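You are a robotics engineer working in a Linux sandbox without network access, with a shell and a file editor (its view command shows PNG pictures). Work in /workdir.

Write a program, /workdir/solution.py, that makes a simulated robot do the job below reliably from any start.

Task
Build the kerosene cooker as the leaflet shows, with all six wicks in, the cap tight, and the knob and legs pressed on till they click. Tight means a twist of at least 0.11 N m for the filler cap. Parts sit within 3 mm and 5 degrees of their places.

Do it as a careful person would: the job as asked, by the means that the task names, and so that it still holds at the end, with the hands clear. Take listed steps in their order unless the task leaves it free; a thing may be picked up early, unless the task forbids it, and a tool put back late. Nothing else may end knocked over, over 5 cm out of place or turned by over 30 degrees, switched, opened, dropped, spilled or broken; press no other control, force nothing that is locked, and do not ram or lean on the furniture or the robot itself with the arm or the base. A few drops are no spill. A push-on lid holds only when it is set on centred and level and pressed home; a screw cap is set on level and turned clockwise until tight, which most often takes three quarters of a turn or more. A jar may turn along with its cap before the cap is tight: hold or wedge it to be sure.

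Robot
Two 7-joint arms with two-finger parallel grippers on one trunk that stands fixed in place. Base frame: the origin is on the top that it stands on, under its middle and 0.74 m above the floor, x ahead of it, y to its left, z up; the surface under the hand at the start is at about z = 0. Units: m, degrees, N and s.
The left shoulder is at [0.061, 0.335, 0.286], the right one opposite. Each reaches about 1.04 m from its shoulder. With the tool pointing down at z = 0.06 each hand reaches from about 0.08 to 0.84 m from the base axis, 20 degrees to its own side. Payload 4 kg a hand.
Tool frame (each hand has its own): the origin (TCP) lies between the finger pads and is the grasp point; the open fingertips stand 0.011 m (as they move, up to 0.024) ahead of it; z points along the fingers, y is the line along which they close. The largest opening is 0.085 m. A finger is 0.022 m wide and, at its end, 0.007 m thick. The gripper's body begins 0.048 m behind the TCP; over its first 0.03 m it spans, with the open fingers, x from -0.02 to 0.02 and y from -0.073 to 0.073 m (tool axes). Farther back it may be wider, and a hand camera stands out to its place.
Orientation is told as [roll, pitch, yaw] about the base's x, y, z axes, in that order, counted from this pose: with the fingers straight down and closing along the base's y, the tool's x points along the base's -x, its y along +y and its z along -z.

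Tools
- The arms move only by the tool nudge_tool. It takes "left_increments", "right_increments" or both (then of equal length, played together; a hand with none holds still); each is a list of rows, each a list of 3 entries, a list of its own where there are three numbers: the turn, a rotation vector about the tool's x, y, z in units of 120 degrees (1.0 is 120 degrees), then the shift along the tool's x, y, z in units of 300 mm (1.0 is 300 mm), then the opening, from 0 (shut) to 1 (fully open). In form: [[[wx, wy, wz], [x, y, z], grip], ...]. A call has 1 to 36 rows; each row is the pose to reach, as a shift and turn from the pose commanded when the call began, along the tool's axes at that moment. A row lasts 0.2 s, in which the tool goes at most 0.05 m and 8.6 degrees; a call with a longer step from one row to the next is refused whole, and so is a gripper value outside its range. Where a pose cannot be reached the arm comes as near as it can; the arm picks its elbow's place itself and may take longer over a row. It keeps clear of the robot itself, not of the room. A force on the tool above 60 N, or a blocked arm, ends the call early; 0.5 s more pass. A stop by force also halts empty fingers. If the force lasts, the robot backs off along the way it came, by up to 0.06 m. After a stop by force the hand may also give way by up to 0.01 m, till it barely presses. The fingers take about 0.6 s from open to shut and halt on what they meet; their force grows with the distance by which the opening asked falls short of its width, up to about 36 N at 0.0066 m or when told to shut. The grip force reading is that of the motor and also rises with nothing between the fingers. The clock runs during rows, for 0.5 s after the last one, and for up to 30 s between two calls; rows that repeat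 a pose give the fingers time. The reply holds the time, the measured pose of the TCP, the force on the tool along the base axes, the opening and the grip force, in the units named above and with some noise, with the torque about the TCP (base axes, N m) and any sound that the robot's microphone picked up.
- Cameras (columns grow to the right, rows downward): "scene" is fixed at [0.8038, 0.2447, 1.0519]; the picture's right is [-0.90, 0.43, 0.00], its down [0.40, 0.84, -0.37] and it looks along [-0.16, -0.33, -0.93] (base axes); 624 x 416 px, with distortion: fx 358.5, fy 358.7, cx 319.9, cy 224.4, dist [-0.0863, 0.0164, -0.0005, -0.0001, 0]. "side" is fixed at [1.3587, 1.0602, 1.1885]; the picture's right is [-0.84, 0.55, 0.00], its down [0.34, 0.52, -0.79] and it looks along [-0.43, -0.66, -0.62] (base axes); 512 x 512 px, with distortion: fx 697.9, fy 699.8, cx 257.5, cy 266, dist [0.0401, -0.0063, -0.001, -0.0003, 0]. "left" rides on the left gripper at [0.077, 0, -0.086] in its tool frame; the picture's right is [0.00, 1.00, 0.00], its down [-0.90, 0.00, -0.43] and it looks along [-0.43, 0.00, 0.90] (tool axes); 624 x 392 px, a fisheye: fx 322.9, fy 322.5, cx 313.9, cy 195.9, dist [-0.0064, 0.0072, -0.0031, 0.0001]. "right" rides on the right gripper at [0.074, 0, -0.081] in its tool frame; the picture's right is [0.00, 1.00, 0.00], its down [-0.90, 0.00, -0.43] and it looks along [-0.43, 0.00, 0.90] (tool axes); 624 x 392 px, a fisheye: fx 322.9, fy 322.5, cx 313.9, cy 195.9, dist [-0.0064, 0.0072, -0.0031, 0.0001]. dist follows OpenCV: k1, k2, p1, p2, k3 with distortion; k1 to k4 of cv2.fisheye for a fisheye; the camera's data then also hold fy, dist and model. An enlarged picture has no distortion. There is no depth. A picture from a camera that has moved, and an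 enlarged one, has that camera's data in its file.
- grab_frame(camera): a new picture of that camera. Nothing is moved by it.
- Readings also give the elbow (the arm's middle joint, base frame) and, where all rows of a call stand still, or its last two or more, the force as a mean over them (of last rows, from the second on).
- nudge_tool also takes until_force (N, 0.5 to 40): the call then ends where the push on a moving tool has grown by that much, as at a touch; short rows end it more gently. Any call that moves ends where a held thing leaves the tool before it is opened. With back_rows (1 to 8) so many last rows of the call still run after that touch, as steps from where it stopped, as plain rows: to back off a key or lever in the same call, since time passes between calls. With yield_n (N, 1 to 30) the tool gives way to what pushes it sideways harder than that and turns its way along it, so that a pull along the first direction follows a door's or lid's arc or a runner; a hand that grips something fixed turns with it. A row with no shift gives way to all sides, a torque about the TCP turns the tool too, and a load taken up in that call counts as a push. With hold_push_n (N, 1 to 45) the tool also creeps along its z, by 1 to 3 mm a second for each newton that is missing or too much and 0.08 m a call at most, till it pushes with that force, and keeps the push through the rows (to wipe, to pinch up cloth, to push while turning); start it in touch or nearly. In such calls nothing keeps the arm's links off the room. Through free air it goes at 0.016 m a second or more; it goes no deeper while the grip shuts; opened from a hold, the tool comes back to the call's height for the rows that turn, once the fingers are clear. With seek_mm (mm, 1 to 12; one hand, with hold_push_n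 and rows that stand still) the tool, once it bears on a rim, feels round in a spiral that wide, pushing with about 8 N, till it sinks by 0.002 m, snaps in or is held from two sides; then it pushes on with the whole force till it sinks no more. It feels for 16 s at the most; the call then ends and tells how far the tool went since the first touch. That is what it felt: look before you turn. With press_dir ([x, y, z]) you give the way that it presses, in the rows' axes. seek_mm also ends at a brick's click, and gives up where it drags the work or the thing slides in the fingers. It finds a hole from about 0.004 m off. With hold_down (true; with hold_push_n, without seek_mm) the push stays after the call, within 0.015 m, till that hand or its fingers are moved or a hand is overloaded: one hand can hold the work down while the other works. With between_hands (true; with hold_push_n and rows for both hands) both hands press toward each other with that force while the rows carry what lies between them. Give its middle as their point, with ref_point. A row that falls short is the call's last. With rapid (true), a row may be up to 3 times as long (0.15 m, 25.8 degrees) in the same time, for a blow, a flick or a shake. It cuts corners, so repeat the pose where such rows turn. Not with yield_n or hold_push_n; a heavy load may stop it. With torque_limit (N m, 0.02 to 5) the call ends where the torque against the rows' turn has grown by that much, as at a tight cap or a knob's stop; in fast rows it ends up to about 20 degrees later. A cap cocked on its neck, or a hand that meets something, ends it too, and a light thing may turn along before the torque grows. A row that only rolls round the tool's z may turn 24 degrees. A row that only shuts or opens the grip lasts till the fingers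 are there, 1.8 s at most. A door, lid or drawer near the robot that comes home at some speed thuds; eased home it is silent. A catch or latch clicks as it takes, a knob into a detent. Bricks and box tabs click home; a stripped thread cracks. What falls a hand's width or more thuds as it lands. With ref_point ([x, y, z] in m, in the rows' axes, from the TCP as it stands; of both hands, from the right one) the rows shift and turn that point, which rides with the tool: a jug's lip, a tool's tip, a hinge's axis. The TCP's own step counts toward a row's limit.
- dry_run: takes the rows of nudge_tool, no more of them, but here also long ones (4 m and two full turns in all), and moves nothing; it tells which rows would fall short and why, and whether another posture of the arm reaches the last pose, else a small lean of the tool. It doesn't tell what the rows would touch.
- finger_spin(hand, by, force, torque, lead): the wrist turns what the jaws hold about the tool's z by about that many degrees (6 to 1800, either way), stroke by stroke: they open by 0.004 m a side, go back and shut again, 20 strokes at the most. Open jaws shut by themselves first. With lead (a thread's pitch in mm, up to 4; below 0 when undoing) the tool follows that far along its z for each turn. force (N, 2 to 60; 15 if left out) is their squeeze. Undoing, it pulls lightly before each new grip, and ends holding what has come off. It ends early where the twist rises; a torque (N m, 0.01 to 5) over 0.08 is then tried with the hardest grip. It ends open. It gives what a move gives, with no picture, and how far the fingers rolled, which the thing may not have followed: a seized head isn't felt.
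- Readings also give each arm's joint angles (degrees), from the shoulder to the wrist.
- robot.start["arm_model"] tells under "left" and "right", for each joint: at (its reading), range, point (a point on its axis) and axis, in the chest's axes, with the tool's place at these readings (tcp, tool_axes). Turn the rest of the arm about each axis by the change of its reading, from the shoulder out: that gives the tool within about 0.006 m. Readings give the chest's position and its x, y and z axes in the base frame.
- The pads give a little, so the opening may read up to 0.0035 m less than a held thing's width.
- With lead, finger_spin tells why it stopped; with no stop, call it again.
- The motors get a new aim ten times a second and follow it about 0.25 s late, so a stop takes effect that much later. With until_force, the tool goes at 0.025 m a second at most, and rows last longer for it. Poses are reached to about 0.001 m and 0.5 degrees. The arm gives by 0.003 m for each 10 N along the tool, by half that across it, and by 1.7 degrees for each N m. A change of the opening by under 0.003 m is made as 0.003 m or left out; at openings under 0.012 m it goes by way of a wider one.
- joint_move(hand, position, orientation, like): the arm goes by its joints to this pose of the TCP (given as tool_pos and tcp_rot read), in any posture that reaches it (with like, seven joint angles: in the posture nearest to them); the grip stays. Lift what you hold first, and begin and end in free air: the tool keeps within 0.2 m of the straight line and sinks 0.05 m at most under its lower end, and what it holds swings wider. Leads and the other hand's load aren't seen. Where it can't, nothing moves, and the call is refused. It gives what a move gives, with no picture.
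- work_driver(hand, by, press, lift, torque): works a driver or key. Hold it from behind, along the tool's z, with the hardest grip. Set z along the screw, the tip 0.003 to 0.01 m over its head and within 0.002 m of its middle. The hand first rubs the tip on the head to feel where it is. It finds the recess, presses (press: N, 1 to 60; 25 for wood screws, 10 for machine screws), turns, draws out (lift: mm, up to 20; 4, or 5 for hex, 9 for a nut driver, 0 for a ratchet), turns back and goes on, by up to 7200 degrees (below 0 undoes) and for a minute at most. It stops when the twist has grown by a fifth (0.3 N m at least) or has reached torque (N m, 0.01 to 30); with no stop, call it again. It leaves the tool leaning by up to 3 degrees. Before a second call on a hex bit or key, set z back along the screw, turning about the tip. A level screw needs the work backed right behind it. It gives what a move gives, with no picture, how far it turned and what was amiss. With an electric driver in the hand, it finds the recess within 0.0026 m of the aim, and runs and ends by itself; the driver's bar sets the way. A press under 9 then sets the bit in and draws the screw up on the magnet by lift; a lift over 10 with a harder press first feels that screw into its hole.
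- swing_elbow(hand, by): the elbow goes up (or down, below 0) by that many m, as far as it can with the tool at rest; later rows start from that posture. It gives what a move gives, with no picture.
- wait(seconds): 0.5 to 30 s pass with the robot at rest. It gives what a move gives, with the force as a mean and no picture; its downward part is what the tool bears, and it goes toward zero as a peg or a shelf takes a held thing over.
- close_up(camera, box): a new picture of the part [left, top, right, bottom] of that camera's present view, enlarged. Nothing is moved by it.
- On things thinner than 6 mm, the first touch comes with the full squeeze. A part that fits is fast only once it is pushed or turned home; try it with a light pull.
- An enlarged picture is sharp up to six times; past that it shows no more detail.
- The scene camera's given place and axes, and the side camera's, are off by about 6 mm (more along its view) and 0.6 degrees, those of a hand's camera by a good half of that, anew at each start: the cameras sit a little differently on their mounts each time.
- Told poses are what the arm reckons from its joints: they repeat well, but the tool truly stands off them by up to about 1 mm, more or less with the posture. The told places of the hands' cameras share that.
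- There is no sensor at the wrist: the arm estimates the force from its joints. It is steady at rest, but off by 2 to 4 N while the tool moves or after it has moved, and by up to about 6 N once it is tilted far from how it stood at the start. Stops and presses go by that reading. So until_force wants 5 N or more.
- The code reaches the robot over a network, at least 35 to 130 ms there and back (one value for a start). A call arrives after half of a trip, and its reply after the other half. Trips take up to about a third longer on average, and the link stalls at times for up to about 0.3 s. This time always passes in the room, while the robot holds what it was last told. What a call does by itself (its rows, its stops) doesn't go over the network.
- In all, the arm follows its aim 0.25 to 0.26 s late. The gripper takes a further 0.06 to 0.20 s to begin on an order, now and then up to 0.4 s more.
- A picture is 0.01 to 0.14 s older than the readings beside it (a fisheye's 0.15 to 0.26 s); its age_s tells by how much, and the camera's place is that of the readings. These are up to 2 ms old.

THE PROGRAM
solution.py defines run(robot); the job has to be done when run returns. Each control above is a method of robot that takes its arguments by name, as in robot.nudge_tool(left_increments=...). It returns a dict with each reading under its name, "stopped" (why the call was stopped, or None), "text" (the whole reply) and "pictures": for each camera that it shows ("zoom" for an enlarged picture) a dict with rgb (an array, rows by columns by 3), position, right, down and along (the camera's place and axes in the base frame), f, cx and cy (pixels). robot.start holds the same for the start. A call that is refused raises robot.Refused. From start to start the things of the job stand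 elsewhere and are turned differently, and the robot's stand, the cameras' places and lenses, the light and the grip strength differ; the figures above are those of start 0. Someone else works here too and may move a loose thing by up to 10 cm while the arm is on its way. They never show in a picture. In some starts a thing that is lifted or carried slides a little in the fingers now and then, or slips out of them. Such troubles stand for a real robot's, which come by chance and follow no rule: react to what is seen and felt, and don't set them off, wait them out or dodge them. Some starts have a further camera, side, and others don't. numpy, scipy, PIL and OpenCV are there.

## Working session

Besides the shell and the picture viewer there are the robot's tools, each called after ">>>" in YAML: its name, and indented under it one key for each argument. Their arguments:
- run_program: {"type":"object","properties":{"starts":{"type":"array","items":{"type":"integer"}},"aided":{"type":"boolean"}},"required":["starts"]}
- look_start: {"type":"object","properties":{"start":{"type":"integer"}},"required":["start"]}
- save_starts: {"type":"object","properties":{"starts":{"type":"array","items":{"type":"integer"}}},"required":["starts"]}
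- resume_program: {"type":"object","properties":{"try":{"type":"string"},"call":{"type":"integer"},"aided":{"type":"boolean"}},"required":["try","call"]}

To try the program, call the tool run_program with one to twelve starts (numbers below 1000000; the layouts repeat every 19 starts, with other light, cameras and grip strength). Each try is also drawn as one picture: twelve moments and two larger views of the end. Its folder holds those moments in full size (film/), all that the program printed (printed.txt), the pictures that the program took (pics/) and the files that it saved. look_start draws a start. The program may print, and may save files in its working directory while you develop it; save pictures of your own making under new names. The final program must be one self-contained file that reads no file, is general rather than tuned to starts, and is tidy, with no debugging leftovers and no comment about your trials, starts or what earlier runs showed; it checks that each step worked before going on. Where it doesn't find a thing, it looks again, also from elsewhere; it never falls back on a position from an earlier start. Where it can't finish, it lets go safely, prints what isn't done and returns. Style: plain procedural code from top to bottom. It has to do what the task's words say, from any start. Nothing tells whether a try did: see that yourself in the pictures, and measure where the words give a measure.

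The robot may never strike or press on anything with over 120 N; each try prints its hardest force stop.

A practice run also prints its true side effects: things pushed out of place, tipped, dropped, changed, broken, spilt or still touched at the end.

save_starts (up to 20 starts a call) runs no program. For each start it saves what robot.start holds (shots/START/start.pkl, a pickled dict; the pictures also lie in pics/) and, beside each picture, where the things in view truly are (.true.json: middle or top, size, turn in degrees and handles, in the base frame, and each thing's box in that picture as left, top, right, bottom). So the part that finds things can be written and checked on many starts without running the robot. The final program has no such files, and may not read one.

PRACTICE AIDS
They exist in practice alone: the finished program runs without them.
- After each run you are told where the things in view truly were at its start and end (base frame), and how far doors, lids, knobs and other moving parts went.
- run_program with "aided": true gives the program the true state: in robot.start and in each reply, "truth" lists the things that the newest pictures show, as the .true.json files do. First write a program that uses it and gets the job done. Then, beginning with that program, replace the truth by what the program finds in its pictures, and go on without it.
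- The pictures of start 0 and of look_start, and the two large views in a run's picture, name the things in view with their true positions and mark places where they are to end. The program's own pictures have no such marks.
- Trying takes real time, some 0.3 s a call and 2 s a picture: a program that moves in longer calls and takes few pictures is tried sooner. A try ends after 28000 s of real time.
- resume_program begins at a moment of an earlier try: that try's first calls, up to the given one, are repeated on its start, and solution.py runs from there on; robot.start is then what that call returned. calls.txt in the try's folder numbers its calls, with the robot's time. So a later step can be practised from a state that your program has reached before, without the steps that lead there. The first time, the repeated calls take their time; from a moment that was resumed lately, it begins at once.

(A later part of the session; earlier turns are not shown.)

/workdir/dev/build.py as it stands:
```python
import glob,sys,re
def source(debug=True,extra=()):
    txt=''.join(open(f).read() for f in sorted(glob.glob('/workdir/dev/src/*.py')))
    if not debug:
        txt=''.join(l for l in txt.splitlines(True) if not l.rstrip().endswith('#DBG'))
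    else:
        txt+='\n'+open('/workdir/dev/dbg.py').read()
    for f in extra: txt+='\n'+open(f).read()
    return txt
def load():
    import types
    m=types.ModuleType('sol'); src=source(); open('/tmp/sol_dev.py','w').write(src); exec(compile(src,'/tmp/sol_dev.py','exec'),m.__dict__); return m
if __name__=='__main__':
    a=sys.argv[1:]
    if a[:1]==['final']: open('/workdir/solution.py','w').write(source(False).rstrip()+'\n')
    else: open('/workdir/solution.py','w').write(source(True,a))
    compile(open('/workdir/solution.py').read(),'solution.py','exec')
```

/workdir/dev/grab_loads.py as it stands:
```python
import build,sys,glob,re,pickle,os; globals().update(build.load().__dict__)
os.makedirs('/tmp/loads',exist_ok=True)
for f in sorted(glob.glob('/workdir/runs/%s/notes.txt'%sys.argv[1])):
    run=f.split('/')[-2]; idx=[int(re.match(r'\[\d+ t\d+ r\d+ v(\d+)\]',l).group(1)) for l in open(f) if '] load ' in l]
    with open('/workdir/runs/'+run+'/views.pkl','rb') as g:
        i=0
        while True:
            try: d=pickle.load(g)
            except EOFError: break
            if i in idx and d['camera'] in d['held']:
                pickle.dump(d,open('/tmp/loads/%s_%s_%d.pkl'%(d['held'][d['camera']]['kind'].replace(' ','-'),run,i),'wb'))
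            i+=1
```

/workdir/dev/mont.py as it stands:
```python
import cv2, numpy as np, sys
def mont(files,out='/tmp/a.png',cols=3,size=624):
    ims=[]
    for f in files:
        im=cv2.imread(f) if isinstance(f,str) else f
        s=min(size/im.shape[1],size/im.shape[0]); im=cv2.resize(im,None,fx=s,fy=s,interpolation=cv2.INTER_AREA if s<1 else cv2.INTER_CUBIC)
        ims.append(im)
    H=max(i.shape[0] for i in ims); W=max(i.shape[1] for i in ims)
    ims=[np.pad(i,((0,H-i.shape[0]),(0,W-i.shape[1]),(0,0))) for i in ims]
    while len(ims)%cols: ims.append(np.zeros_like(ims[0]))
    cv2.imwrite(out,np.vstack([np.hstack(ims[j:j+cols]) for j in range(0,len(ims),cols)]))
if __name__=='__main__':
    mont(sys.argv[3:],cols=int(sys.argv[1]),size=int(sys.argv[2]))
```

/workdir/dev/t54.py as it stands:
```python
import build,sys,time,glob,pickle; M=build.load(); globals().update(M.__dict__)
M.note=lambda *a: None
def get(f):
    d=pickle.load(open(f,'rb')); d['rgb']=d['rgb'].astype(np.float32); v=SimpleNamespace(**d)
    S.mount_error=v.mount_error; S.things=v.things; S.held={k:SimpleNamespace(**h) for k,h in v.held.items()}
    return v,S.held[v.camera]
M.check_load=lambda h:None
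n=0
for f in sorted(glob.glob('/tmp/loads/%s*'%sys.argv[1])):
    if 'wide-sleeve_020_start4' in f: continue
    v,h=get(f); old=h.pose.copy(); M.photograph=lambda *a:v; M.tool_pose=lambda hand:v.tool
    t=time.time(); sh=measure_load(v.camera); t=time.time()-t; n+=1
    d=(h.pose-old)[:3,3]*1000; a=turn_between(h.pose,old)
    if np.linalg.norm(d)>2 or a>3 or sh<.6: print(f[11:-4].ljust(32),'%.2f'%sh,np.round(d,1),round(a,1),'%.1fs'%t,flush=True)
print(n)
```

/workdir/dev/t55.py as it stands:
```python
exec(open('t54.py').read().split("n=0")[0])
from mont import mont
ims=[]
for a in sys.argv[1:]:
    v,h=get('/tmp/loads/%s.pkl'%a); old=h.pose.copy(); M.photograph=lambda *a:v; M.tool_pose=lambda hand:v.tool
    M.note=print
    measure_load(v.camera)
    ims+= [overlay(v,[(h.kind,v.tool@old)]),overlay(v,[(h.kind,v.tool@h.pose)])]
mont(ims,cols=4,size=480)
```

>>> run_program:
  starts: [29,30,31,32,33,34,35,36,37,38,39,40]

```text
start 29: the program ran to its end; ended at 879 s after 372 calls; force stops 0; side effects: none; picture: runs/022_start29/film.png
truly, at the start (base frame, m): cooker tank middle [0.552, 0.049, 0.044], turned -8.0 degrees; wick middle [0.625, 0.23, 0.029], turned 90.0 degrees; wick middle [0.625, 0.27, 0.029], turned 90.0 degrees; wick middle [0.625, 0.31, 0.029], turned 90.0 degrees; wick middle [0.625, 0.35, 0.029], turned 90.0 degrees; wick middle [0.625, 0.39, 0.029], turned 90.0 degrees; wick middle [0.625, 0.43, 0.029], turned 90.0 degrees; small flame sleeve middle [0.603, -0.368, 0.042], turned 82.0 degrees; wide flame sleeve middle [0.512, -0.178, 0.047], turned 82.0 degrees; heat shield middle [0.485, -0.324, 0.059], turned 82.0 degrees; flame spreader middle [0.61, -0.293, 0.022], turned -176.0 degrees; pan ring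 middle [0.498, 0.46, 0.023], turned -161.0 degrees; filler cap middle [0.658, -0.191, 0.018], turned -137.0 degrees; wick knob middle [0.684, 0.387, 0.011], turned 88.0 degrees; cooker leg middle [0.386, -0.312, 0.07], turned 82.0 degrees; cooker leg middle [0.396, -0.243, 0.07], turned 82.0 degrees
truly, at the end (base frame, m): cooker tank middle [0.551, 0.048, 0.044], turned -8.0 degrees; wick middle [0.531, 0.021, 0.087], turned 53.0 degrees; wick middle [0.518, 0.053, 0.087], turned 53.0 degrees; wick middle [0.539, 0.079, 0.087], turned 53.0 degrees; wick middle [0.573, 0.075, 0.087], turned 38.0 degrees; wick middle [0.585, 0.043, 0.087], turned 23.0 degrees; wick middle [0.564, 0.016, 0.087], turned 22.0 degrees; small flame sleeve middle [0.551, 0.048, 0.1], turned 132.0 degrees; wide flame sleeve middle [0.55, 0.048, 0.099], turned 59.0 degrees; heat shield middle [0.552, 0.047, 0.105], turned 150.0 degrees; flame spreader middle [0.551, 0.049, 0.138], turned -102.0 degrees; pan ring middle [0.544, 0.044, 0.177], turned 112.0 degrees; filler cap middle [0.54, -0.035, 0.066], turned -97.0 degrees; wick knob middle [0.63, 0.08, 0.07], turned -142.0 degrees; cooker leg middle [0.472, 0.016, 0.116], turned 166.0 degrees; cooker leg middle [0.563, 0.132, 0.116], turned 13.0 degrees
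the knob has been set down for a new grip
the knob has been set down for a new grip
the leg 2 slipped out of the fingers
the leg 2 is not where it was
the leg 2 has been set down for a new grip
the cooker is built

start 30: the program ran to its end; ended at 741 s after 330 calls; force stops 0; side effects: none; picture: runs/022_start30/film.png
truly, at the start (base frame, m): cooker tank middle [0.574, 0.034, 0.044], turned 90.0 degrees; wick middle [0.675, 0.228, 0.029], turned 92.0 degrees; wick middle [0.673, 0.268, 0.029], turned 92.0 degrees; wick middle [0.671, 0.308, 0.029], turned 92.0 degrees; wick middle [0.67, 0.348, 0.029], turned 92.0 degrees; wick middle [0.668, 0.388, 0.029], turned 92.0 degrees; wick middle [0.667, 0.428, 0.029], turned 92.0 degrees; small flame sleeve middle [0.682, -0.39, 0.042], turned -24.0 degrees; wide flame sleeve middle [0.528, -0.169, 0.047], turned -103.0 degrees; heat shield middle [0.548, -0.385, 0.059], turned 71.0 degrees; flame spreader middle [0.694, -0.248, 0.022], turned 56.0 degrees; pan ring middle [0.532, 0.264, 0.023], turned 104.0 degrees; filler cap middle [0.68, -0.155, 0.018], turned -102.0 degrees; wick knob middle [0.539, 0.474, 0.013], turned 162.0 degrees; cooker leg middle [0.447, -0.338, 0.07], turned 91.0 degrees; cooker leg middle [0.445, -0.268, 0.07], turned 91.0 degrees
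truly, at the end (base frame, m): cooker tank middle [0.569, 0.037, 0.044], turned 91.0 degrees; wick middle [0.599, 0.02, 0.087], turned 95.0 degrees; wick middle [0.57, 0.002, 0.087], turned 78.0 degrees; wick middle [0.54, 0.019, 0.087], turned 78.0 degrees; wick middle [0.54, 0.053, 0.087], turned 78.0 degrees; wick middle [0.57, 0.071, 0.087], turned 77.0 degrees; wick middle [0.598, 0.054, 0.087], turned 93.0 degrees; small flame sleeve middle [0.57, 0.036, 0.1], turned -23.0 degrees; wide flame sleeve middle [0.569, 0.036, 0.099], turned -77.0 degrees; heat shield middle [0.571, 0.037, 0.105], turned 148.0 degrees; flame spreader middle [0.569, 0.036, 0.138], turned 100.0 degrees; pan ring middle [0.56, 0.037, 0.177], turned 91.0 degrees; filler cap middle [0.653, 0.038, 0.066], turned -112.0 degrees; wick knob middle [0.526, 0.11, 0.07], turned 37.0 degrees; cooker leg middle [0.613, -0.036, 0.116], turned 47.0 degrees; cooker leg middle [0.484, 0.036, 0.116], turned 153.0 degrees
the cooker is built

start 31: the program ran to its end; ended at 661 s after 284 calls; force stops 0; side effects: none; picture: runs/022_start31/film.png
truly, at the start (base frame, m): cooker tank middle [0.502, -0.024, 0.044], turned 92.0 degrees; wick middle [0.649, 0.193, 0.029], turned 91.0 degrees; wick middle [0.648, 0.233, 0.029], turned 91.0 degrees; wick middle [0.647, 0.273, 0.029], turned 91.0 degrees; wick middle [0.646, 0.313, 0.029], turned 91.0 degrees; wick middle [0.645, 0.353, 0.029], turned 91.0 degrees; wick middle [0.644, 0.393, 0.029], turned 91.0 degrees; small flame sleeve middle [0.616, -0.331, 0.042], turned 162.0 degrees; wide flame sleeve middle [0.494, -0.213, 0.047], turned 91.0 degrees; heat shield middle [0.599, -0.447, 0.057], turned 90.0 degrees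; flame spreader middle [0.615, -0.238, 0.022], turned 126.0 degrees; pan ring middle [0.489, 0.231, 0.023], turned 118.0 degrees; filler cap middle [0.392, -0.18, 0.018], turned -40.0 degrees; wick knob middle [0.58, 0.428, 0.018], turned -15.0 degrees; cooker leg middle [0.39, -0.365, 0.07], turned 91.0 degrees; cooker leg middle [0.389, -0.295, 0.07], turned 91.0 degrees
truly, at the end (base frame, m): cooker tank middle [0.499, -0.021, 0.044], turned 94.0 degrees; wick middle [0.527, -0.003, 0.087], turned 80.0 degrees; wick middle [0.497, 0.012, 0.087], turned 50.0 degrees; wick middle [0.468, -0.007, 0.087], turned 51.0 degrees; wick middle [0.47, -0.041, 0.087], turned 50.0 degrees; wick middle [0.501, -0.056, 0.087], turned 50.0 degrees; wick middle [0.529, -0.037, 0.087], turned 35.0 degrees; small flame sleeve middle [0.499, -0.021, 0.1], turned -149.0 degrees; wide flame sleeve middle [0.499, -0.022, 0.099], turned 115.0 degrees; heat shield middle [0.499, -0.022, 0.105], turned 169.0 degrees; flame spreader middle [0.498, -0.021, 0.138], turned 160.0 degrees; pan ring middle [0.49, -0.022, 0.177], turned 94.0 degrees; filler cap middle [0.583, -0.016, 0.066], turned -18.0 degrees; wick knob middle [0.451, 0.049, 0.07], turned -95.0 degrees; cooker leg middle [0.536, 0.055, 0.116], turned 65.0 degrees; cooker leg middle [0.414, -0.027, 0.116], turned 125.0 degrees
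the cooker is built

start 32: the program ran to its end; ended at 812 s after 339 calls; force stops 0; side effects: none; picture: runs/022_start32/film.png
truly, at the start (base frame, m): cooker tank middle [0.515, -0.118, 0.044], turned 176.0 degrees; wick middle [0.674, 0.065, 0.029], turned 86.0 degrees; wick middle [0.677, 0.104, 0.029], turned 86.0 degrees; wick middle [0.68, 0.144, 0.029], turned 86.0 degrees; wick middle [0.683, 0.184, 0.029], turned 86.0 degrees; wick middle [0.685, 0.224, 0.029], turned 86.0 degrees; wick middle [0.688, 0.264, 0.029], turned 86.0 degrees; small flame sleeve middle [0.668, -0.477, 0.042], turned 3.0 degrees; wide flame sleeve middle [0.529, -0.32, 0.047], turned -61.0 degrees; heat shield middle [0.542, -0.468, 0.059], turned 90.0 degrees; flame spreader middle [0.72, -0.344, 0.019], turned -130.0 degrees; pan ring middle [0.576, 0.198, 0.023], turned 84.0 degrees; filler cap middle [0.646, -0.336, 0.018], turned -164.0 degrees; wick knob middle [0.685, 0.324, 0.011], turned 175.0 degrees; cooker leg middle [0.442, -0.47, 0.07], turned 90.0 degrees; cooker leg middle [0.442, -0.4, 0.07], turned 90.0 degrees
truly, at the end (base frame, m): cooker tank middle [0.514, -0.117, 0.044], turned 175.0 degrees; wick middle [0.533, -0.089, 0.087], turned 51.0 degrees; wick middle [0.547, -0.12, 0.087], turned 66.0 degrees; wick middle [0.528, -0.148, 0.087], turned 81.0 degrees; wick middle [0.495, -0.145, 0.087], turned 86.0 degrees; wick middle [0.48, -0.114, 0.087], turned 21.0 degrees; wick middle [0.5, -0.086, 0.087], turned 21.0 degrees; small flame sleeve middle [0.515, -0.117, 0.1], turned 21.0 degrees; wide flame sleeve middle [0.514, -0.116, 0.099], turned -40.0 degrees; heat shield middle [0.513, -0.116, 0.105], turned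 165.0 degrees; flame spreader middle [0.515, -0.117, 0.138], turned -62.0 degrees; pan ring middle [0.507, -0.112, 0.177], turned 55.0 degrees; filler cap middle [0.521, -0.033, 0.066], turned -105.0 degrees; wick knob middle [0.437, -0.153, 0.07], turned -124.0 degrees; cooker leg middle [0.591, -0.081, 0.116], turned 70.0 degrees; cooker leg middle [0.507, -0.201, 0.116], turned 85.0 degrees
the knob has been set down for a new grip
the wick 3 cannot be lined up with its place
the spreader lies otherwise than planned
the shield is not where it was
the cooker is built

start 33: the program ran to its end; ended at 735 s after 317 calls; force stops 0; side effects: none; picture: runs/022_start33/film.png
truly, at the start (base frame, m): cooker tank middle [0.487, -0.022, 0.044], turned -179.0 degrees; wick middle [0.637, 0.203, 0.029], turned 97.0 degrees; wick middle [0.632, 0.243, 0.029], turned 97.0 degrees; wick middle [0.626, 0.283, 0.029], turned 97.0 degrees; wick middle [0.621, 0.322, 0.029], turned 97.0 degrees; wick middle [0.616, 0.362, 0.029], turned 97.0 degrees; wick middle [0.611, 0.402, 0.029], turned 97.0 degrees; small flame sleeve middle [0.612, -0.422, 0.042], turned -87.0 degrees; wide flame sleeve middle [0.521, -0.245, 0.047], turned -158.0 degrees; heat shield middle [0.505, -0.388, 0.059], turned 94.0 degrees; flame spreader middle [0.641, -0.304, 0.022], turned -6.0 degrees; pan ring middle [0.457, 0.254, 0.023], turned 92.0 degrees; filler cap middle [0.383, -0.213, 0.018], turned -63.0 degrees; wick knob middle [0.67, 0.408, 0.012], turned -87.0 degrees; cooker leg middle [0.406, -0.397, 0.07], turned 94.0 degrees; cooker leg middle [0.401, -0.328, 0.07], turned 94.0 degrees
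truly, at the end (base frame, m): cooker tank middle [0.485, -0.021, 0.044], turned 179.0 degrees; wick middle [0.503, 0.008, 0.087], turned 67.0 degrees; wick middle [0.519, -0.022, 0.087], turned 51.0 degrees; wick middle [0.502, -0.051, 0.087], turned 37.0 degrees; wick middle [0.468, -0.05, 0.087], turned 22.0 degrees; wick middle [0.451, -0.02, 0.087], turned 22.0 degrees; wick middle [0.468, 0.009, 0.087], turned 22.0 degrees; small flame sleeve middle [0.485, -0.021, 0.1], turned -46.0 degrees; wide flame sleeve middle [0.485, -0.02, 0.099], turned -136.0 degrees; heat shield middle [0.485, -0.022, 0.105], turned 176.0 degrees; flame spreader middle [0.484, -0.021, 0.138], turned 49.0 degrees; pan ring middle [0.477, -0.016, 0.177], turned 59.0 degrees; filler cap middle [0.486, 0.063, 0.066], turned -90.0 degrees; wick knob middle [0.411, -0.062, 0.07], turned 39.0 degrees; cooker leg middle [0.559, 0.021, 0.116], turned 124.0 degrees; cooker leg middle [0.484, -0.106, 0.116], turned 34.0 degrees
the knob has been set down for a new grip
the knob has been set down for a new grip
the cooker is built

start 34: the program ran to its end; ended at 706 s after 313 calls; force stops 0; side effects: none; picture: runs/022_start34/film.png
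truly, at the start (base frame, m): cooker tank middle [0.53, -0.01, 0.044], turned 90.0 degrees; wick middle [0.675, 0.178, 0.029], turned 91.0 degrees; wick middle [0.675, 0.218, 0.029], turned 91.0 degrees; wick middle [0.674, 0.258, 0.029], turned 91.0 degrees; wick middle [0.674, 0.298, 0.029], turned 91.0 degrees; wick middle [0.673, 0.338, 0.029], turned 91.0 degrees; wick middle [0.673, 0.378, 0.029], turned 91.0 degrees; small flame sleeve middle [0.665, -0.435, 0.042], turned 118.0 degrees; wide flame sleeve middle [0.534, -0.218, 0.047], turned -126.0 degrees; heat shield middle [0.543, -0.389, 0.059], turned 94.0 degrees; flame spreader middle [0.713, -0.302, 0.02], turned 170.0 degrees; pan ring middle [0.501, 0.216, 0.023], turned -101.0 degrees; filler cap middle [0.65, -0.164, 0.014], turned 168.0 degrees; wick knob middle [0.5, 0.401, 0.018], turned -131.0 degrees; cooker leg middle [0.443, -0.398, 0.07], turned 94.0 degrees; cooker leg middle [0.438, -0.328, 0.07], turned 94.0 degrees
truly, at the end (base frame, m): cooker tank middle [0.529, -0.009, 0.044], turned 90.0 degrees; wick middle [0.559, -0.027, 0.087], turned 76.0 degrees; wick middle [0.529, -0.043, 0.087], turned 76.0 degrees; wick middle [0.5, -0.027, 0.087], turned 76.0 degrees; wick middle [0.5, 0.007, 0.087], turned 75.0 degrees; wick middle [0.528, 0.025, 0.087], turned 75.0 degrees; wick middle [0.558, 0.007, 0.087], turned 76.0 degrees; small flame sleeve middle [0.53, -0.01, 0.1], turned 127.0 degrees; wide flame sleeve middle [0.529, -0.008, 0.099], turned -109.0 degrees; heat shield middle [0.53, -0.009, 0.105], turned 153.0 degrees; flame spreader middle [0.529, -0.01, 0.138], turned -177.0 degrees; pan ring middle [0.533, -0.017, 0.177], turned -150.0 degrees; filler cap middle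 [0.613, -0.009, 0.066], turned 117.0 degrees; wick knob middle [0.486, 0.064, 0.07], turned -168.0 degrees; cooker leg middle [0.572, -0.083, 0.116], turned 64.0 degrees; cooker leg middle [0.444, -0.01, 0.116], turned 169.0 degrees
the shield slipped out of the fingers
the shield is not where it was
the cooker is built

start 35: the program ran to its end; ended at 880 s after 361 calls; force stops 0; side effects: none; picture: runs/022_start35/film.png
truly, at the start (base frame, m): cooker tank middle [0.566, -0.022, 0.044], turned -173.0 degrees; wick middle [0.62, 0.178, 0.029], turned 90.0 degrees; wick middle [0.62, 0.218, 0.029], turned 90.0 degrees; wick middle [0.62, 0.258, 0.029], turned 90.0 degrees; wick middle [0.62, 0.298, 0.029], turned 90.0 degrees; wick middle [0.62, 0.338, 0.029], turned 90.0 degrees; wick middle [0.62, 0.378, 0.029], turned 90.0 degrees; small flame sleeve middle [0.626, -0.409, 0.042], turned 94.0 degrees; wide flame sleeve middle [0.59, -0.221, 0.047], turned 4.0 degrees; heat shield middle [0.497, -0.364, 0.059], turned -83.0 degrees; flame spreader middle [0.62, -0.311, 0.022], turned 94.0 degrees; pan ring middle [0.47, 0.346, 0.023], turned -148.0 degrees; filler cap middle [0.36, -0.383, 0.014], turned -130.0 degrees; wick knob middle [0.67, 0.383, 0.009], turned -14.0 degrees; cooker leg middle [0.402, -0.398, 0.07], turned 94.0 degrees; cooker leg middle [0.397, -0.328, 0.07], turned 94.0 degrees
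truly, at the end (base frame, m): cooker tank middle [0.563, -0.019, 0.044], turned -173.0 degrees; wick middle [0.575, 0.012, 0.087], turned 67.0 degrees; wick middle [0.596, -0.015, 0.087], turned 53.0 degrees; wick middle [0.583, -0.046, 0.087], turned 37.0 degrees; wick middle [0.549, -0.05, 0.087], turned 38.0 degrees; wick middle [0.528, -0.023, 0.087], turned 40.0 degrees; wick middle [0.542, 0.009, 0.087], turned 22.0 degrees; small flame sleeve middle [0.564, -0.019, 0.1], turned 153.0 degrees; wide flame sleeve middle [0.562, -0.019, 0.099], turned 18.0 degrees; heat shield middle [0.563, -0.018, 0.105], turned -28.0 degrees; flame spreader middle [0.563, -0.018, 0.138], turned 138.0 degrees; pan ring middle [0.565, -0.027, 0.177], turned -173.0 degrees; filler cap middle [0.552, 0.065, 0.066], turned 107.0 degrees; wick knob middle [0.495, -0.07, 0.07], turned -62.0 degrees; cooker leg middle [0.63, 0.033, 0.116], turned 122.0 degrees; cooker leg middle [0.573, -0.103, 0.116], turned 41.0 degrees
the cap slipped out of the fingers
the cap is not where it was
the cap has been set down for a new grip
the cap has been set down for a new grip
the cooker is built

start 36: the program ran to its end; ended at 927 s after 404 calls; force stops 0; side effects: none; picture: runs/022_start36/film.png
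truly, at the start (base frame, m): cooker tank middle [0.494, 0.045, 0.044], turned 88.0 degrees; wick middle [0.611, 0.257, 0.029], turned 87.0 degrees; wick middle [0.613, 0.297, 0.029], turned 87.0 degrees; wick middle [0.615, 0.337, 0.029], turned 87.0 degrees; wick middle [0.617, 0.377, 0.029], turned 87.0 degrees; wick middle [0.619, 0.417, 0.029], turned 87.0 degrees; wick middle [0.621, 0.457, 0.029], turned 87.0 degrees; small flame sleeve middle [0.663, -0.413, 0.025], turned -169.0 degrees; wide flame sleeve middle [0.484, -0.14, 0.047], turned -5.0 degrees; heat shield middle [0.524, -0.311, 0.059], turned 97.0 degrees; flame spreader middle [0.645, -0.209, 0.022], turned -138.0 degrees; pan ring middle [0.461, 0.345, 0.023], turned 87.0 degrees; filler cap middle [0.381, -0.074, 0.009], turned -66.0 degrees; wick knob middle [0.429, 0.47, 0.018], turned 150.0 degrees; cooker leg middle [0.425, -0.325, 0.07], turned 97.0 degrees; cooker leg middle [0.416, -0.256, 0.07], turned 97.0 degrees
truly, at the end (base frame, m): cooker tank middle [0.492, 0.043, 0.044], turned 87.0 degrees; wick middle [0.522, 0.059, 0.087], turned 85.0 degrees; wick middle [0.493, 0.078, 0.087], turned 70.0 degrees; wick middle [0.464, 0.061, 0.087], turned 70.0 degrees; wick middle [0.462, 0.028, 0.087], turned 70.0 degrees; wick middle [0.491, 0.009, 0.087], turned 85.0 degrees; wick middle [0.521, 0.025, 0.087], turned 84.0 degrees; small flame sleeve middle [0.492, 0.044, 0.1], turned -8.0 degrees; wide flame sleeve middle [0.492, 0.044, 0.099], turned 25.0 degrees; heat shield middle [0.492, 0.045, 0.105], turned 139.0 degrees; flame spreader middle [0.491, 0.044, 0.138], turned -115.0 degrees; pan ring middle [0.484, 0.044, 0.177], turned 87.0 degrees; filler cap middle [0.576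, 0.04, 0.066], turned -119.0 degrees; wick knob middle [0.453, 0.119, 0.07], turned 74.0 degrees; cooker leg middle [0.538, 0.115, 0.116], turned -150.0 degrees; cooker leg middle [0.407, 0.047, 0.116], turned 155.0 degrees
the cap has been set down for a new grip
the cap has been set down for a new grip
the small sleeve has been set down for a new grip
the small sleeve slipped out of the fingers
the small sleeve is not where it was
the leg 1 slipped out of the fingers
the leg 1 is not where it was
the cooker is built

start 37: the program ran to its end; ended at 471 s after 180 calls; force stops 0; side effects: none; picture: runs/022_start37/film.png
truly, at the start (base frame, m): cooker tank middle [0.556, 0.046, 0.044], turned -12.0 degrees; wick middle [0.667, 0.244, 0.029], turned 89.0 degrees; wick middle [0.668, 0.284, 0.029], turned 89.0 degrees; wick middle [0.669, 0.323, 0.029], turned 89.0 degrees; wick middle [0.67, 0.363, 0.029], turned 89.0 degrees; wick middle [0.671, 0.403, 0.029], turned 89.0 degrees; wick middle [0.672, 0.443, 0.029], turned 89.0 degrees; small flame sleeve middle [0.668, -0.426, 0.024], turned 179.0 degrees; wide flame sleeve middle [0.54, -0.161, 0.047], turned 88.0 degrees; heat shield middle [0.53, -0.309, 0.059], turned 88.0 degrees; flame spreader middle [0.675, -0.225, 0.022], turned -153.0 degrees; pan ring middle [0.495, 0.343, 0.023], turned -88.0 degrees; filler cap middle [0.7, -0.12, 0.018], turned -117.0 degrees; wick knob middle [0.639, 0.323, 0.018], turned 102.0 degrees; cooker leg middle [0.43, -0.308, 0.07], turned 88.0 degrees; cooker leg middle [0.432, -0.238, 0.07], turned 88.0 degrees
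truly, at the end (base frame, m): cooker tank middle [0.551, 0.044, 0.044], turned -15.0 degrees; wick middle [0.668, 0.244, 0.029], turned 89.0 degrees; wick middle [0.486, 0.078, 0.059], turned -169.0 degrees; wick middle [0.543, 0.076, 0.087], turned 44.0 degrees; wick middle [0.575, 0.068, 0.087], turned 44.0 degrees; wick middle [0.584, 0.035, 0.087], turned 29.0 degrees; wick middle [0.561, 0.01, 0.087], turned 17.0 degrees; small flame sleeve middle [0.668, -0.426, 0.024], turned 179.0 degrees; wide flame sleeve middle [0.54, -0.161, 0.047], turned 88.0 degrees; heat shield middle [0.53, -0.309, 0.059], turned 88.0 degrees; flame spreader middle [0.675, -0.225, 0.022], turned -153.0 degrees; pan ring middle [0.495, 0.343, 0.023], turned -88.0 degrees; filler cap middle [0.53, -0.037, 0.066], turned -90.0 degrees; wick knob middle [0.633, 0.066, 0.07], turned 84.0 degrees; cooker leg middle [0.43, -0.308, 0.07], turned 88.0 degrees; cooker leg middle [0.432, -0.238, 0.07], turned 88.0 degrees
the wick 5 is not where it was
the wick 5 lies otherwise than planned
the wick 5 lies otherwise than planned
the wick 5 lies otherwise than planned
the wick 5 lies otherwise than planned
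the wick 5 lies otherwise than planned
the wick 5 lies otherwise than planned
the wick 5 lies otherwise than planned
the wick 5 lies otherwise than planned
the wick 5 lies otherwise than planned
stopped: the wick 5 could not be fitted; not done: wick 5, wick 6, small sleeve, wide sleeve, spreader, shield, leg 1, leg 2, leg 3, ring

start 38: the program ran to its end; ended at 679 s after 288 calls; force stops 0; side effects: none; picture: runs/022_start38/film.png
truly, at the start (base frame, m): cooker tank middle [0.609, -0.059, 0.044], turned -110.0 degrees; wick middle [0.664, 0.151, 0.029], turned 86.0 degrees; wick middle [0.667, 0.191, 0.029], turned 86.0 degrees; wick middle [0.67, 0.231, 0.029], turned 86.0 degrees; wick middle [0.673, 0.271, 0.029], turned 86.0 degrees; wick middle [0.676, 0.311, 0.029], turned 86.0 degrees; wick middle [0.678, 0.351, 0.029], turned 86.0 degrees; small flame sleeve middle [0.668, -0.494, 0.042], turned 123.0 degrees; wide flame sleeve middle [0.556, -0.289, 0.047], turned 89.0 degrees; heat shield middle [0.548, -0.475, 0.059], turned 78.0 degrees; flame spreader middle [0.672, -0.368, 0.022], turned 89.0 degrees; pan ring middle [0.487, 0.218, 0.023], turned 174.0 degrees; filler cap middle [0.673, -0.254, 0.018], turned -152.0 degrees; wick knob middle [0.593, 0.34, 0.018], turned -119.0 degrees; cooker leg middle [0.448, -0.438, 0.07], turned 89.0 degrees; cooker leg middle [0.449, -0.368, 0.07], turned 89.0 degrees
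truly, at the end (base frame, m): cooker tank middle [0.603, -0.061, 0.044], turned -108.0 degrees; wick middle [0.57, -0.069, 0.087], turned 64.0 degrees; wick middle [0.593, -0.093, 0.087], turned 67.0 degrees; wick middle [0.626, -0.087, 0.087], turned 53.0 degrees; wick middle [0.637, -0.054, 0.087], turned 53.0 degrees; wick middle [0.614, -0.03, 0.087], turned 53.0 degrees; wick middle [0.58, -0.035, 0.087], turned 67.0 degrees; small flame sleeve middle [0.604, -0.061, 0.1], turned 131.0 degrees; wide flame sleeve middle [0.603, -0.061, 0.099], turned 127.0 degrees; heat shield middle [0.604, -0.061, 0.105], turned 150.0 degrees; flame spreader middle [0.603, -0.061, 0.138], turned 104.0 degrees; pan ring middle [0.595, -0.068, 0.177], turned 132.0 degrees; filler cap middle [0.523, -0.035, 0.066], turned -135.0 degrees; wick knob middle [0.62, -0.144, 0.07], turned -174.0 degrees; cooker leg middle [0.539, -0.118, 0.116], turned 86.0 degrees; cooker leg middle [0.683, -0.088, 0.116], turned 71.0 degrees
the cooker is built

start 39: the program ran to its end; ended at 689 s after 287 calls; force stops 0; side effects: none; picture: runs/022_start39/film.png
truly, at the start (base frame, m): cooker tank middle [0.54, 0.027, 0.044], turned 139.0 degrees; wick middle [0.458, 0.263, 0.029], turned 144.0 degrees; wick middle [0.426, 0.286, 0.029], turned 144.0 degrees; wick middle [0.393, 0.31, 0.029], turned 144.0 degrees; wick middle [0.361, 0.333, 0.029], turned 144.0 degrees; wick middle [0.328, 0.356, 0.029], turned 144.0 degrees; wick middle [0.296, 0.38, 0.029], turned 144.0 degrees; small flame sleeve middle [0.865, -0.166, 0.042], turned 29.0 degrees; wide flame sleeve middle [0.625, -0.159, 0.047], turned 112.0 degrees; heat shield middle [0.8, -0.294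, 0.059], turned 123.0 degrees; flame spreader middle [0.819, -0.088, 0.02], turned 8.0 degrees; pan ring middle [0.303, 0.185, 0.023], turned 144.0 degrees; filler cap middle [0.684, -0.047, 0.018], turned 51.0 degrees; wick knob middle [0.119, 0.182, 0.018], turned -124.0 degrees; cooker leg middle [0.68, -0.338, 0.07], turned 135.0 degrees; cooker leg middle [0.631, -0.289, 0.07], turned 135.0 degrees
truly, at the end (base frame, m): cooker tank middle [0.54, 0.025, 0.044], turned 139.0 degrees; wick middle [0.547, 0.059, 0.087], turned 102.0 degrees; wick middle [0.515, 0.048, 0.087], turned 163.0 degrees; wick middle [0.508, 0.014, 0.087], turned 163.0 degrees; wick middle [0.534, -0.008, 0.087], turned 103.0 degrees; wick middle [0.566, 0.003, 0.087], turned 88.0 degrees; wick middle [0.572, 0.036, 0.087], turned 88.0 degrees; small flame sleeve middle [0.541, 0.025, 0.1], turned 96.0 degrees; wide flame sleeve middle [0.541, 0.025, 0.099], turned 127.0 degrees; heat shield middle [0.539, 0.026, 0.105], turned 123.0 degrees; flame spreader middle [0.54, 0.026, 0.138], turned 76.0 degrees; pan ring middle [0.534, 0.019, 0.177], turned 139.0 degrees; filler cap middle [0.595, 0.088, 0.066], turned 66.0 degrees; wick knob middle [0.456, 0.042, 0.07], turned 180.0 degrees; cooker leg middle [0.513, 0.106, 0.116], turned -148.0 degrees; cooker leg middle [0.484, -0.039, 0.116], turned -176.0 degrees
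the knob lies otherwise than planned
the cooker is built

start 40: the program ran to its end; ended at 686 s after 303 calls; force stops 0; side effects: none; picture: runs/022_start40/film.png
truly, at the start (base frame, m): cooker tank middle [0.506, -0.003, 0.044], turned 93.0 degrees; wick middle [0.663, 0.175, 0.029], turned 91.0 degrees; wick middle [0.662, 0.215, 0.029], turned 91.0 degrees; wick middle [0.661, 0.255, 0.029], turned 91.0 degrees; wick middle [0.66, 0.295, 0.029], turned 91.0 degrees; wick middle [0.659, 0.335, 0.029], turned 91.0 degrees; wick middle [0.658, 0.375, 0.029], turned 91.0 degrees; small flame sleeve middle [0.699, -0.454, 0.038], turned -45.0 degrees; wide flame sleeve middle [0.557, -0.189, 0.047], turned 83.0 degrees; heat shield middle [0.534, -0.397, 0.059], turned -89.0 degrees; flame spreader middle [0.65, -0.359, 0.022], turned 64.0 degrees; pan ring middle [0.507, 0.251, 0.023], turned 91.0 degrees; filler cap middle [0.399, -0.262, 0.014], turned -132.0 degrees; wick knob middle [0.474, 0.435, 0.011], turned 0.0 degrees; cooker leg middle [0.438, -0.377, 0.07], turned 89.0 degrees; cooker leg middle [0.439, -0.307, 0.07], turned 89.0 degrees
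truly, at the end (base frame, m): cooker tank middle [0.503, -0.004, 0.044], turned 93.0 degrees; wick middle [0.534, -0.019, 0.087], turned 80.0 degrees; wick middle [0.505, -0.038, 0.087], turned 51.0 degrees; wick middle [0.475, -0.023, 0.087], turned 50.0 degrees; wick middle [0.474, 0.012, 0.087], turned 50.0 degrees; wick middle [0.502, 0.03, 0.087], turned 65.0 degrees; wick middle [0.532, 0.015, 0.087], turned 21.0 degrees; small flame sleeve middle [0.504, -0.003, 0.1], turned 8.0 degrees; wide flame sleeve middle [0.504, -0.004, 0.099], turned 81.0 degrees; heat shield middle [0.503, -0.004, 0.105], turned -7.0 degrees; flame spreader middle [0.504, -0.004, 0.138], turned 72.0 degrees; pan ring middle [0.495, -0.004, 0.177], turned 93.0 degrees; filler cap middle [0.587, 0.001, 0.066], turned -99.0 degrees; wick knob middle [0.457, 0.068, 0.07], turned 110.0 degrees; cooker leg middle [0.55, -0.075, 0.116], turned 62.0 degrees; cooker leg middle [0.419, -0.008, 0.116], turned 152.0 degrees
the knob has been set down for a new grip
the cooker is built
```

```bash
cd /workdir; sed -n '/take wick 5/,$p' runs/022_start37/notes.txt | cut -c1-200 | head -50; echo; sed -n '/take wick 3/,/seat wick 3/p' runs/022_start32/notes.txt | cut -c1-200
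```

```text
[126 t359 r683 v36] take wick 5 left lean 0 True cost 0.554
[128 t362 r688 v37] look wick 5 0.732 [668.6 283.3 9.0] tilt 0.2 hd -164 yaw 105.0 [-1.1 -1.7 -0. ]
[131 t368 r695 v37] gripped 7.7 28.5 [ 0.1 -0.1  0.4]
[134 t373 r705 v38] tank 0.793 [551.8 44.1 0.2] tilt 0.1 hd -170 yaw -104.6 [0.3 0.6 0.2]
[135 t373 r712 v39] load 0.618 [-0.8  0.1  0. ] 0.234 loose 0.782 [ 7.4 -1.   1.3] 26.978
[137 t381 r724 v40] tank 0.736 [551.6 44.0 0.2] tilt 0.0 hd -158 yaw -104.6 [-0.2 -0.1 -0. ]
[138 t381 r726 v41] load 0.75 [-1.9 -1.2 -0.2] 0.692 loose 0.774 [-1.7 -1.3 -0.2] 1.144
[140 t385 r732 v41] lowered [-0.1 -0.1 21.8] True [-0.7, 0.8, 0.2] 
[143 t387 r739 v42] tank 0.734 [551.5 44.2 0.1] tilt 0.0 hd -158 yaw -104.6 [-0.1  0.2 -0.1]
[144 t387 r741 v43] load 0.661 [-1.9 -1.7 -0.1] 1.123 loose 0.659 [-2.  -1.6 -0.1] 1.746
[147 t397 r758 v43] felt [-3.6  3.1 -0.2] stopped in row 2 (left hand): it sank and bears again, or is held from two sides; the commanded pose is now the measured one [-0.0037, 0.003, -0.0219] 
[150 t400 r764 v44] seat wick 5 0.512 [ 0.1  0.6 20.3] 1.075
[152 t405 r772 v45] tank 0.777 [552.4 44.4 -0.3] tilt 0.0 hd -160 yaw -104.6 [ 0.9  0.1 -0.4]
[153 t405 r774 v46] seat wick 5 0.132 [-0.   0.1  1.3] 0.245
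[153 t405 r774 v46] again: the wick 5 is not where it was
[157 t411 r814 v48] find wick 5 0.455 [482.2 98.0 59.0] tilt 90.0 hd -78 yaw -78.5
[161 t443 r852 v50] examine wick 5 0.449 0.569 [482.7 97.3 58.8] tilt 89.9 hd -78 yaw -78.4
[161 t443 r852 v50] take wick 5 left lean 50 True cost 4.831
[163 t448 r859 v51] second look wick 5 0.492 0.681 [482.4 97.9 58.9] tilt 89.8 hd -79 yaw -78.6
[163 t448 r860 v51] look wick 5 0.8 [482.4 97.8 58.8] tilt 89.7 hd -79 yaw 11.3 [-8.3 39.7 -0. ]
[163 t448 r860 v51] again: the wick 5 lies otherwise than planned
[163 t448 r860 v51] take wick 5 left lean 50 True cost 6.694
[165 t450 r866 v52] second look wick 5 0.507 0.521 [482.0 100.2 58.9] tilt 90.0 hd -79 yaw -78.5
[165 t450 r866 v52] look wick 5 0.616 [482.0 100.6 58.8] tilt 90.0 hd -79 yaw 10.4 [-8.4 42.  -0.2]
[165 t450 r866 v52] again: the wick 5 lies otherwise than planned
[165 t450 r867 v52] take wick 5 left lean 50 True cost 8.689
[167 t453 r872 v53] second look wick 5 0.487 0.536 [481.6 100.6 58.9] tilt 90.0 hd -79 yaw -78.6
[167 t453 r872 v53] look wick 5 0.611 [481.6 100.4 58.8] tilt 89.9 hd -79 yaw 11.4 [-8.3 39.  -0.1]
[167 t453 r872 v53] again: the wick 5 lies otherwise than planned
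[167 t453 r872 v53] take wick 5 left lean 50 True cost 10.675
[169 t455 r879 v54] second look wick 5 0.494 0.536 [481.7 100.5 58.8] tilt 90.0 hd -79 yaw -78.6
[169 t455 r879 v54] look wick 5 0.617 [481.7 100.3 58.7] tilt 89.9 hd -79 yaw -168.6 [-7.8 39.1 -0.1]
[169 t455 r879 v54] again: the wick 5 lies otherwise than planned
[169 t455 r879 v54] take wick 5 left lean 50 True cost 12.688
[171 t457 r884 v55] second look wick 5 0.485 0.528 [481.8 100.7 58.9] tilt 90.0 hd -79 yaw -78.5
[171 t457 r884 v55] look wick 5 0.607 [481.9 100.5 58.7] tilt 90.0 hd -79 yaw 11.6 [-7.8 39.4 -0. ]
[171 t457 r884 v55] again: the wick 5 lies otherwise than planned
[171 t457 r884 v55] take wick 5 left lean 50 True cost 14.713
[173 t460 r889 v56] second look wick 5 0.483 0.527 [481.9 100.6 58.9] tilt 90.0 hd -79 yaw 101.5
[173 t460 r889 v56] look wick 5 0.612 [481.9 100.6 58.9] tilt 90.1 hd -79 yaw -168.6 [-7.9 39.3  0.1]
[173 t460 r889 v56] again: the wick 5 lies otherwise than planned
[173 t460 r890 v56] take wick 5 left lean 50 True cost 16.653
[175 t462 r895 v57] second look wick 5 0.492 0.537 [481.9 100.4 58.9] tilt 90.0 hd -79 yaw -78.6
[175 t462 r895 v57] look wick 5 0.628 [481.9 100.2 58.7] tilt 89.9 hd -79 yaw 11.3 [-7.9 38.8 -0.1]
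[175 t462 r895 v57] again: the wick 5 lies otherwise than planned
[175 t462 r896 v57] take wick 5 left lean 50 True cost 18.667
[177 t464 r901 v58] second look wick 5 0.492 0.661 [482.2 98.5 58.9] tilt 89.9 hd -79 yaw -78.6
[177 t464 r901 v58] look wick 5 0.816 [482.3 98.1 58.8] tilt 89.9 hd -79 yaw -165.8 [-7.6 37.1 -0. ]
[177 t464 r901 v58] again: the wick 5 lies otherwise than planned
[177 t464 r902 v58] take wick 5 left lean 50 True cost 20.714

[118 t356 r812 v33] take wick 3 left lean 0 True cost 0.67
[120 t360 r818 v34] look wick 3 0.721 [682.6 185.0 9.0] tilt 0.1 hd -100 yaw 150.0 [-0.2  0.8  0. ]
[123 t365 r825 v34] gripped 8.0 34.5 [-0.4  0.3  0.3]
[126 t372 r838 v35] tank 0.822 [513.8 -116.6 0.1] tilt 0.0 hd -67 yaw 85.2 [-0.1 -0.   0.2]
[127 t372 r845 v36] load 0.536 [ 0.2  0.5 -0.1] 0.956 loose 0.745 [-5.5  0.  -6.7] 51.017
[129 t382 r862 v37] tank 0.738 [513.9 -117.2 -0.0] tilt 0.0 hd -79 yaw 85.1 [ 0.1 -0.6 -0.1]
[130 t382 r868 v38] load 0.177 [-1.   0.  -0.1] 2.715 loose 0.31 [7.8 0.2 1. ] 22.667
[130 t382 r868 v38] again: the wick 3 cannot be lined up with its place
[132 t392 r888 v39] load 0.18 [-1.1 -0.1 -0. ] 1.377 loose 0.353 [ 8.7  0.1 -0.5] 22.614
[134 t403 r913 v40] load 0.43 [-0.  -0.1 -0.2] 0.146 loose 0.549 [-20.9  -0.2  -9.9] 38.121
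[143 t428 r959 v42] examine wick 3 0.537 0.664 [682.8 185.5 9.0] tilt 0.0 hd 41 yaw 0.0
[143 t428 r960 v42] take wick 3 left lean 0 True cost 1.1
[145 t436 r970 v43] look wick 3 0.706 [682.7 184.8 9.0] tilt 0.1 hd 15 yaw 25.6 [-0.1 -0.7 -0. ]
[148 t442 r978 v43] gripped 7.7 35.3 [-0.4 -0.4 -0.2]
[151 t448 r993 v44] tank 0.794 [514.2 -116.9 0.0] tilt 0.0 hd -106 yaw 85.1 [0.3 0.3 0.1]
[152 t448 r1002 v45] load 0.701 [-0.   0.4 -0.1] 0.364 loose 0.666 [-5.3 -0.1 -7.7] 54.058
[154 t458 r1016 v45] lowered [ 0.4 -0.5  0.2] False [1.5, -0.7, 5.4] 
[157 t461 r1022 v46] seat wick 3 0.665 [ 0.2 -0.3  0.2] 0.256
```

```bash
cd /workdir; python3 dev/stats.py '022_*' | cut -c1-360
```

```text
SEAT knob 12 share [0.61 0.62 0.68 0.74] z [-1.4 -1.3  0.2  3.7  3.9] tilt [0.5 2.5 2.5] [('022_start33', '[91 t241 r499 v26'), ('022_start31', '[52 t146 r321 v16')]
SEAT cap 12 share [0.07 0.28 0.64 0.76] z [-0.8 -0.4  0.8  9.4 11.8] tilt [0.9 3.3 3.5] [('022_start38', '[72 t275 r557 v20'), ('022_start37', '[69 t252 r503 v20')]
SEAT wick 73 share [0.13 0.53 0.61 0.65] z [-0.8 -0.4  0.1  1.1 20.3] tilt [0.2 0.7 4.3] [('022_start37', '[153 t405 r774 v46'), ('022_start30', '[190 t460 r871 v54')]
SEAT small sleeve 11 share [0.77 0.8  0.84 0.85] z [0.1 0.2 0.5 0.7 0.7] tilt [0.2 0.5 0.7] [('022_start39', '[172 t456 r1003 v49'), ('022_start29', '[210 t525 r1032 v58')]
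SEAT wide sleeve 12 share [0.91 0.91 0.92 0.93] z [-0.1  0.   0.2  0.6  0.6] tilt [0.2 0.3 0.3] [('022_start31', '[183 t462 r853 v52'), ('022_start38', '[190 t496 r958 v54')]
SEAT spreader 12 share [0.81 0.82 0.86 0.87] z [-0.5 -0.4 -0.2  0.1  0.2] tilt [0.2 0.3 0.3] [('022_start36', '[294 t699 r1415 v80'), ('022_start40', '[223 t534 r1005 v63')]
SEAT shield 12 share [0.8  0.8  0.85 0.9 ] z [-0.4 -0.3  0.   0.4  0.5] tilt [0.1 0.4 0.7] [('022_start32', '[273 t680 r1461 v80'), ('022_start31', '[211 t514 r952 v60')]
SEAT leg 33 share [0.71 0.75 0.85 0.9 ] z [-1.7 -1.3  0.5  1.3  1.8] tilt [0.3 0.5 0.6] [('022_start31', '[247 t584 r1089 v68'), ('022_start29', '[332 t793 r1575 v89')]
SEAT ring 11 share [0.79 0.79 0.81 0.83] z [0.5 0.6 1.2 1.8 1.8] tilt [0.2 0.4 0.4] [('022_start36', '[403 t923 r1864 v111'), ('022_start31', '[283 t656 r1236 v76')]
LOAD knob 18 [0.7  0.71 0.75 0.76] [(0.701, '022_start38', '[42 t126 r323 v15'), (0.716, '022_start32', '[46 t154 r482 v17'), (0.732, '022_start29', '[67 t198 r449 v22')]
LOAD cap 16 [0.64 0.7  0.77 0.79] [(0.641, '022_start36', '[69 t217 r523 v20'), (0.725, '022_start35', '[97 t310 r595 v29'), (0.753, '022_start32', '[81 t224 r596 v24')]
LOAD wick 89 [0.31 0.62 0.66 0.69] [(0.31, '022_start32', '[130 t382 r868 v38'), (0.353, '022_start32', '[132 t392 r888 v39'), (0.549, '022_start32', '[134 t403 r913 v40')]
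LOAD small sleeve 12 [0.65 0.66 0.68 0.72] [(0.652, '022_start36', '[261 t637 r1281 v71'), (0.665, '022_start39', '[167 t448 r987 v48'), (0.668, '022_start35', '[238 t645 r1239 v67')]
LOAD wide sleeve 11 [0.79 0.8  0.81 0.81] [(0.79, '022_start36', '[275 t666 r1345 v75'), (0.806, '022_start39', '[182 t473 r1033 v52'), (0.808, '022_start33', '[219 t550 r1005 v61')]
LOAD spreader 12 [0.68 0.69 0.71 0.72] [(0.681, '022_start36', '[289 t692 r1399 v79'), (0.693, '022_start35', '[266 t692 r1339 v75'), (0.698, '022_start31', '[192 t476 r881 v55')]
LOAD shield 11 [0.78 0.8  0.82 0.83] [(0.777, '022_start36', '[303 t716 r1452 v83'), (0.815, '022_start31', '[206 t500 r928 v59'), (0.815, '022_start38', '[213 t535 r1036 v61')]
LOAD leg 34 [0.63 0.65 0.71 0.75] [(0.626, '022_start33', '[261 t628 r1152 v73'), (0.638, '022_start31', '[241 t573 r1065 v67'), (0.654, '022_start33', '[276 t657 r1212 v77')]
LOAD ring 11 [0.79 0.79 0.8  0.82] [(0.788, '022_start36', '[398 t914 r1845 v110'), (0.797, '022_start38', '[282 t666 r1309 v77'), (0.801, '022_start31', '[278 t648 r1214 v75')]
LOW knob 6 stopped [] n stopped 0
LOW wick 71 stopped [((0.4, -0.2, 18.0), 'start30', '[82'), ((0.1, -0.2, 17.7), 'start30', '[117'), ((0.2, -0.5, 17.5), 'start30', '[138'), ((0.1, -0.7, 17.3), 'start30', '[159'), ((0.4, 0.2, 17.8), 'start30', '[180'), ((0.1, -0.5, 17.6), 'start34', '[95'), ((0.2, -0.4, 17.5), 'start34', '[144'), ((-0.1, -0.7, 17.2), 'start35', '[218')] n stopped 13
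LOW small sleeve 12 stopped [] n stopped 0
LOW wide sleeve 11 stopped [] n stopped 0
LOW spreader 11 stopped [] n stopped 0
LOW shield 11 stopped [] n stopped 0
LOW leg 34 stopped [] n stopped 0
LOW ring 11 stopped [] n stopped 0
LOW cap 4 stopped [] n stopped 0
```

```bash
cd /workdir/dev; python3 grab_loads.py '022_*'; python3 t55.py wick_022_start37_39 wick_022_start32_36 wick_022_start32_45 wick_022_start37_41 | cut -c1-200
```

```text
load 0.6182926222790773 [-0.8  0.1  0. ] 0.2341989874584653 loose 0.7822048332069875 [ 7.4 -1.   1.3] 26.978329587181715
load 0.5362617633797566 [ 0.2  0.5 -0.1] 0.9561318913107808 loose 0.7448676532529389 [-5.5  0.  -6.7] 51.0169875208861
load 0.7006806211206935 [-0.   0.4 -0.1] 0.36445756169819754 loose 0.6657408741402736 [-5.3 -0.1 -7.7] 54.05788963891541
load 0.7502483996638105 [-1.9 -1.2 -0.2] 0.6921840969845484 loose 0.7738606121812938 [-1.7 -1.3 -0.2] 1.143833154733903
```

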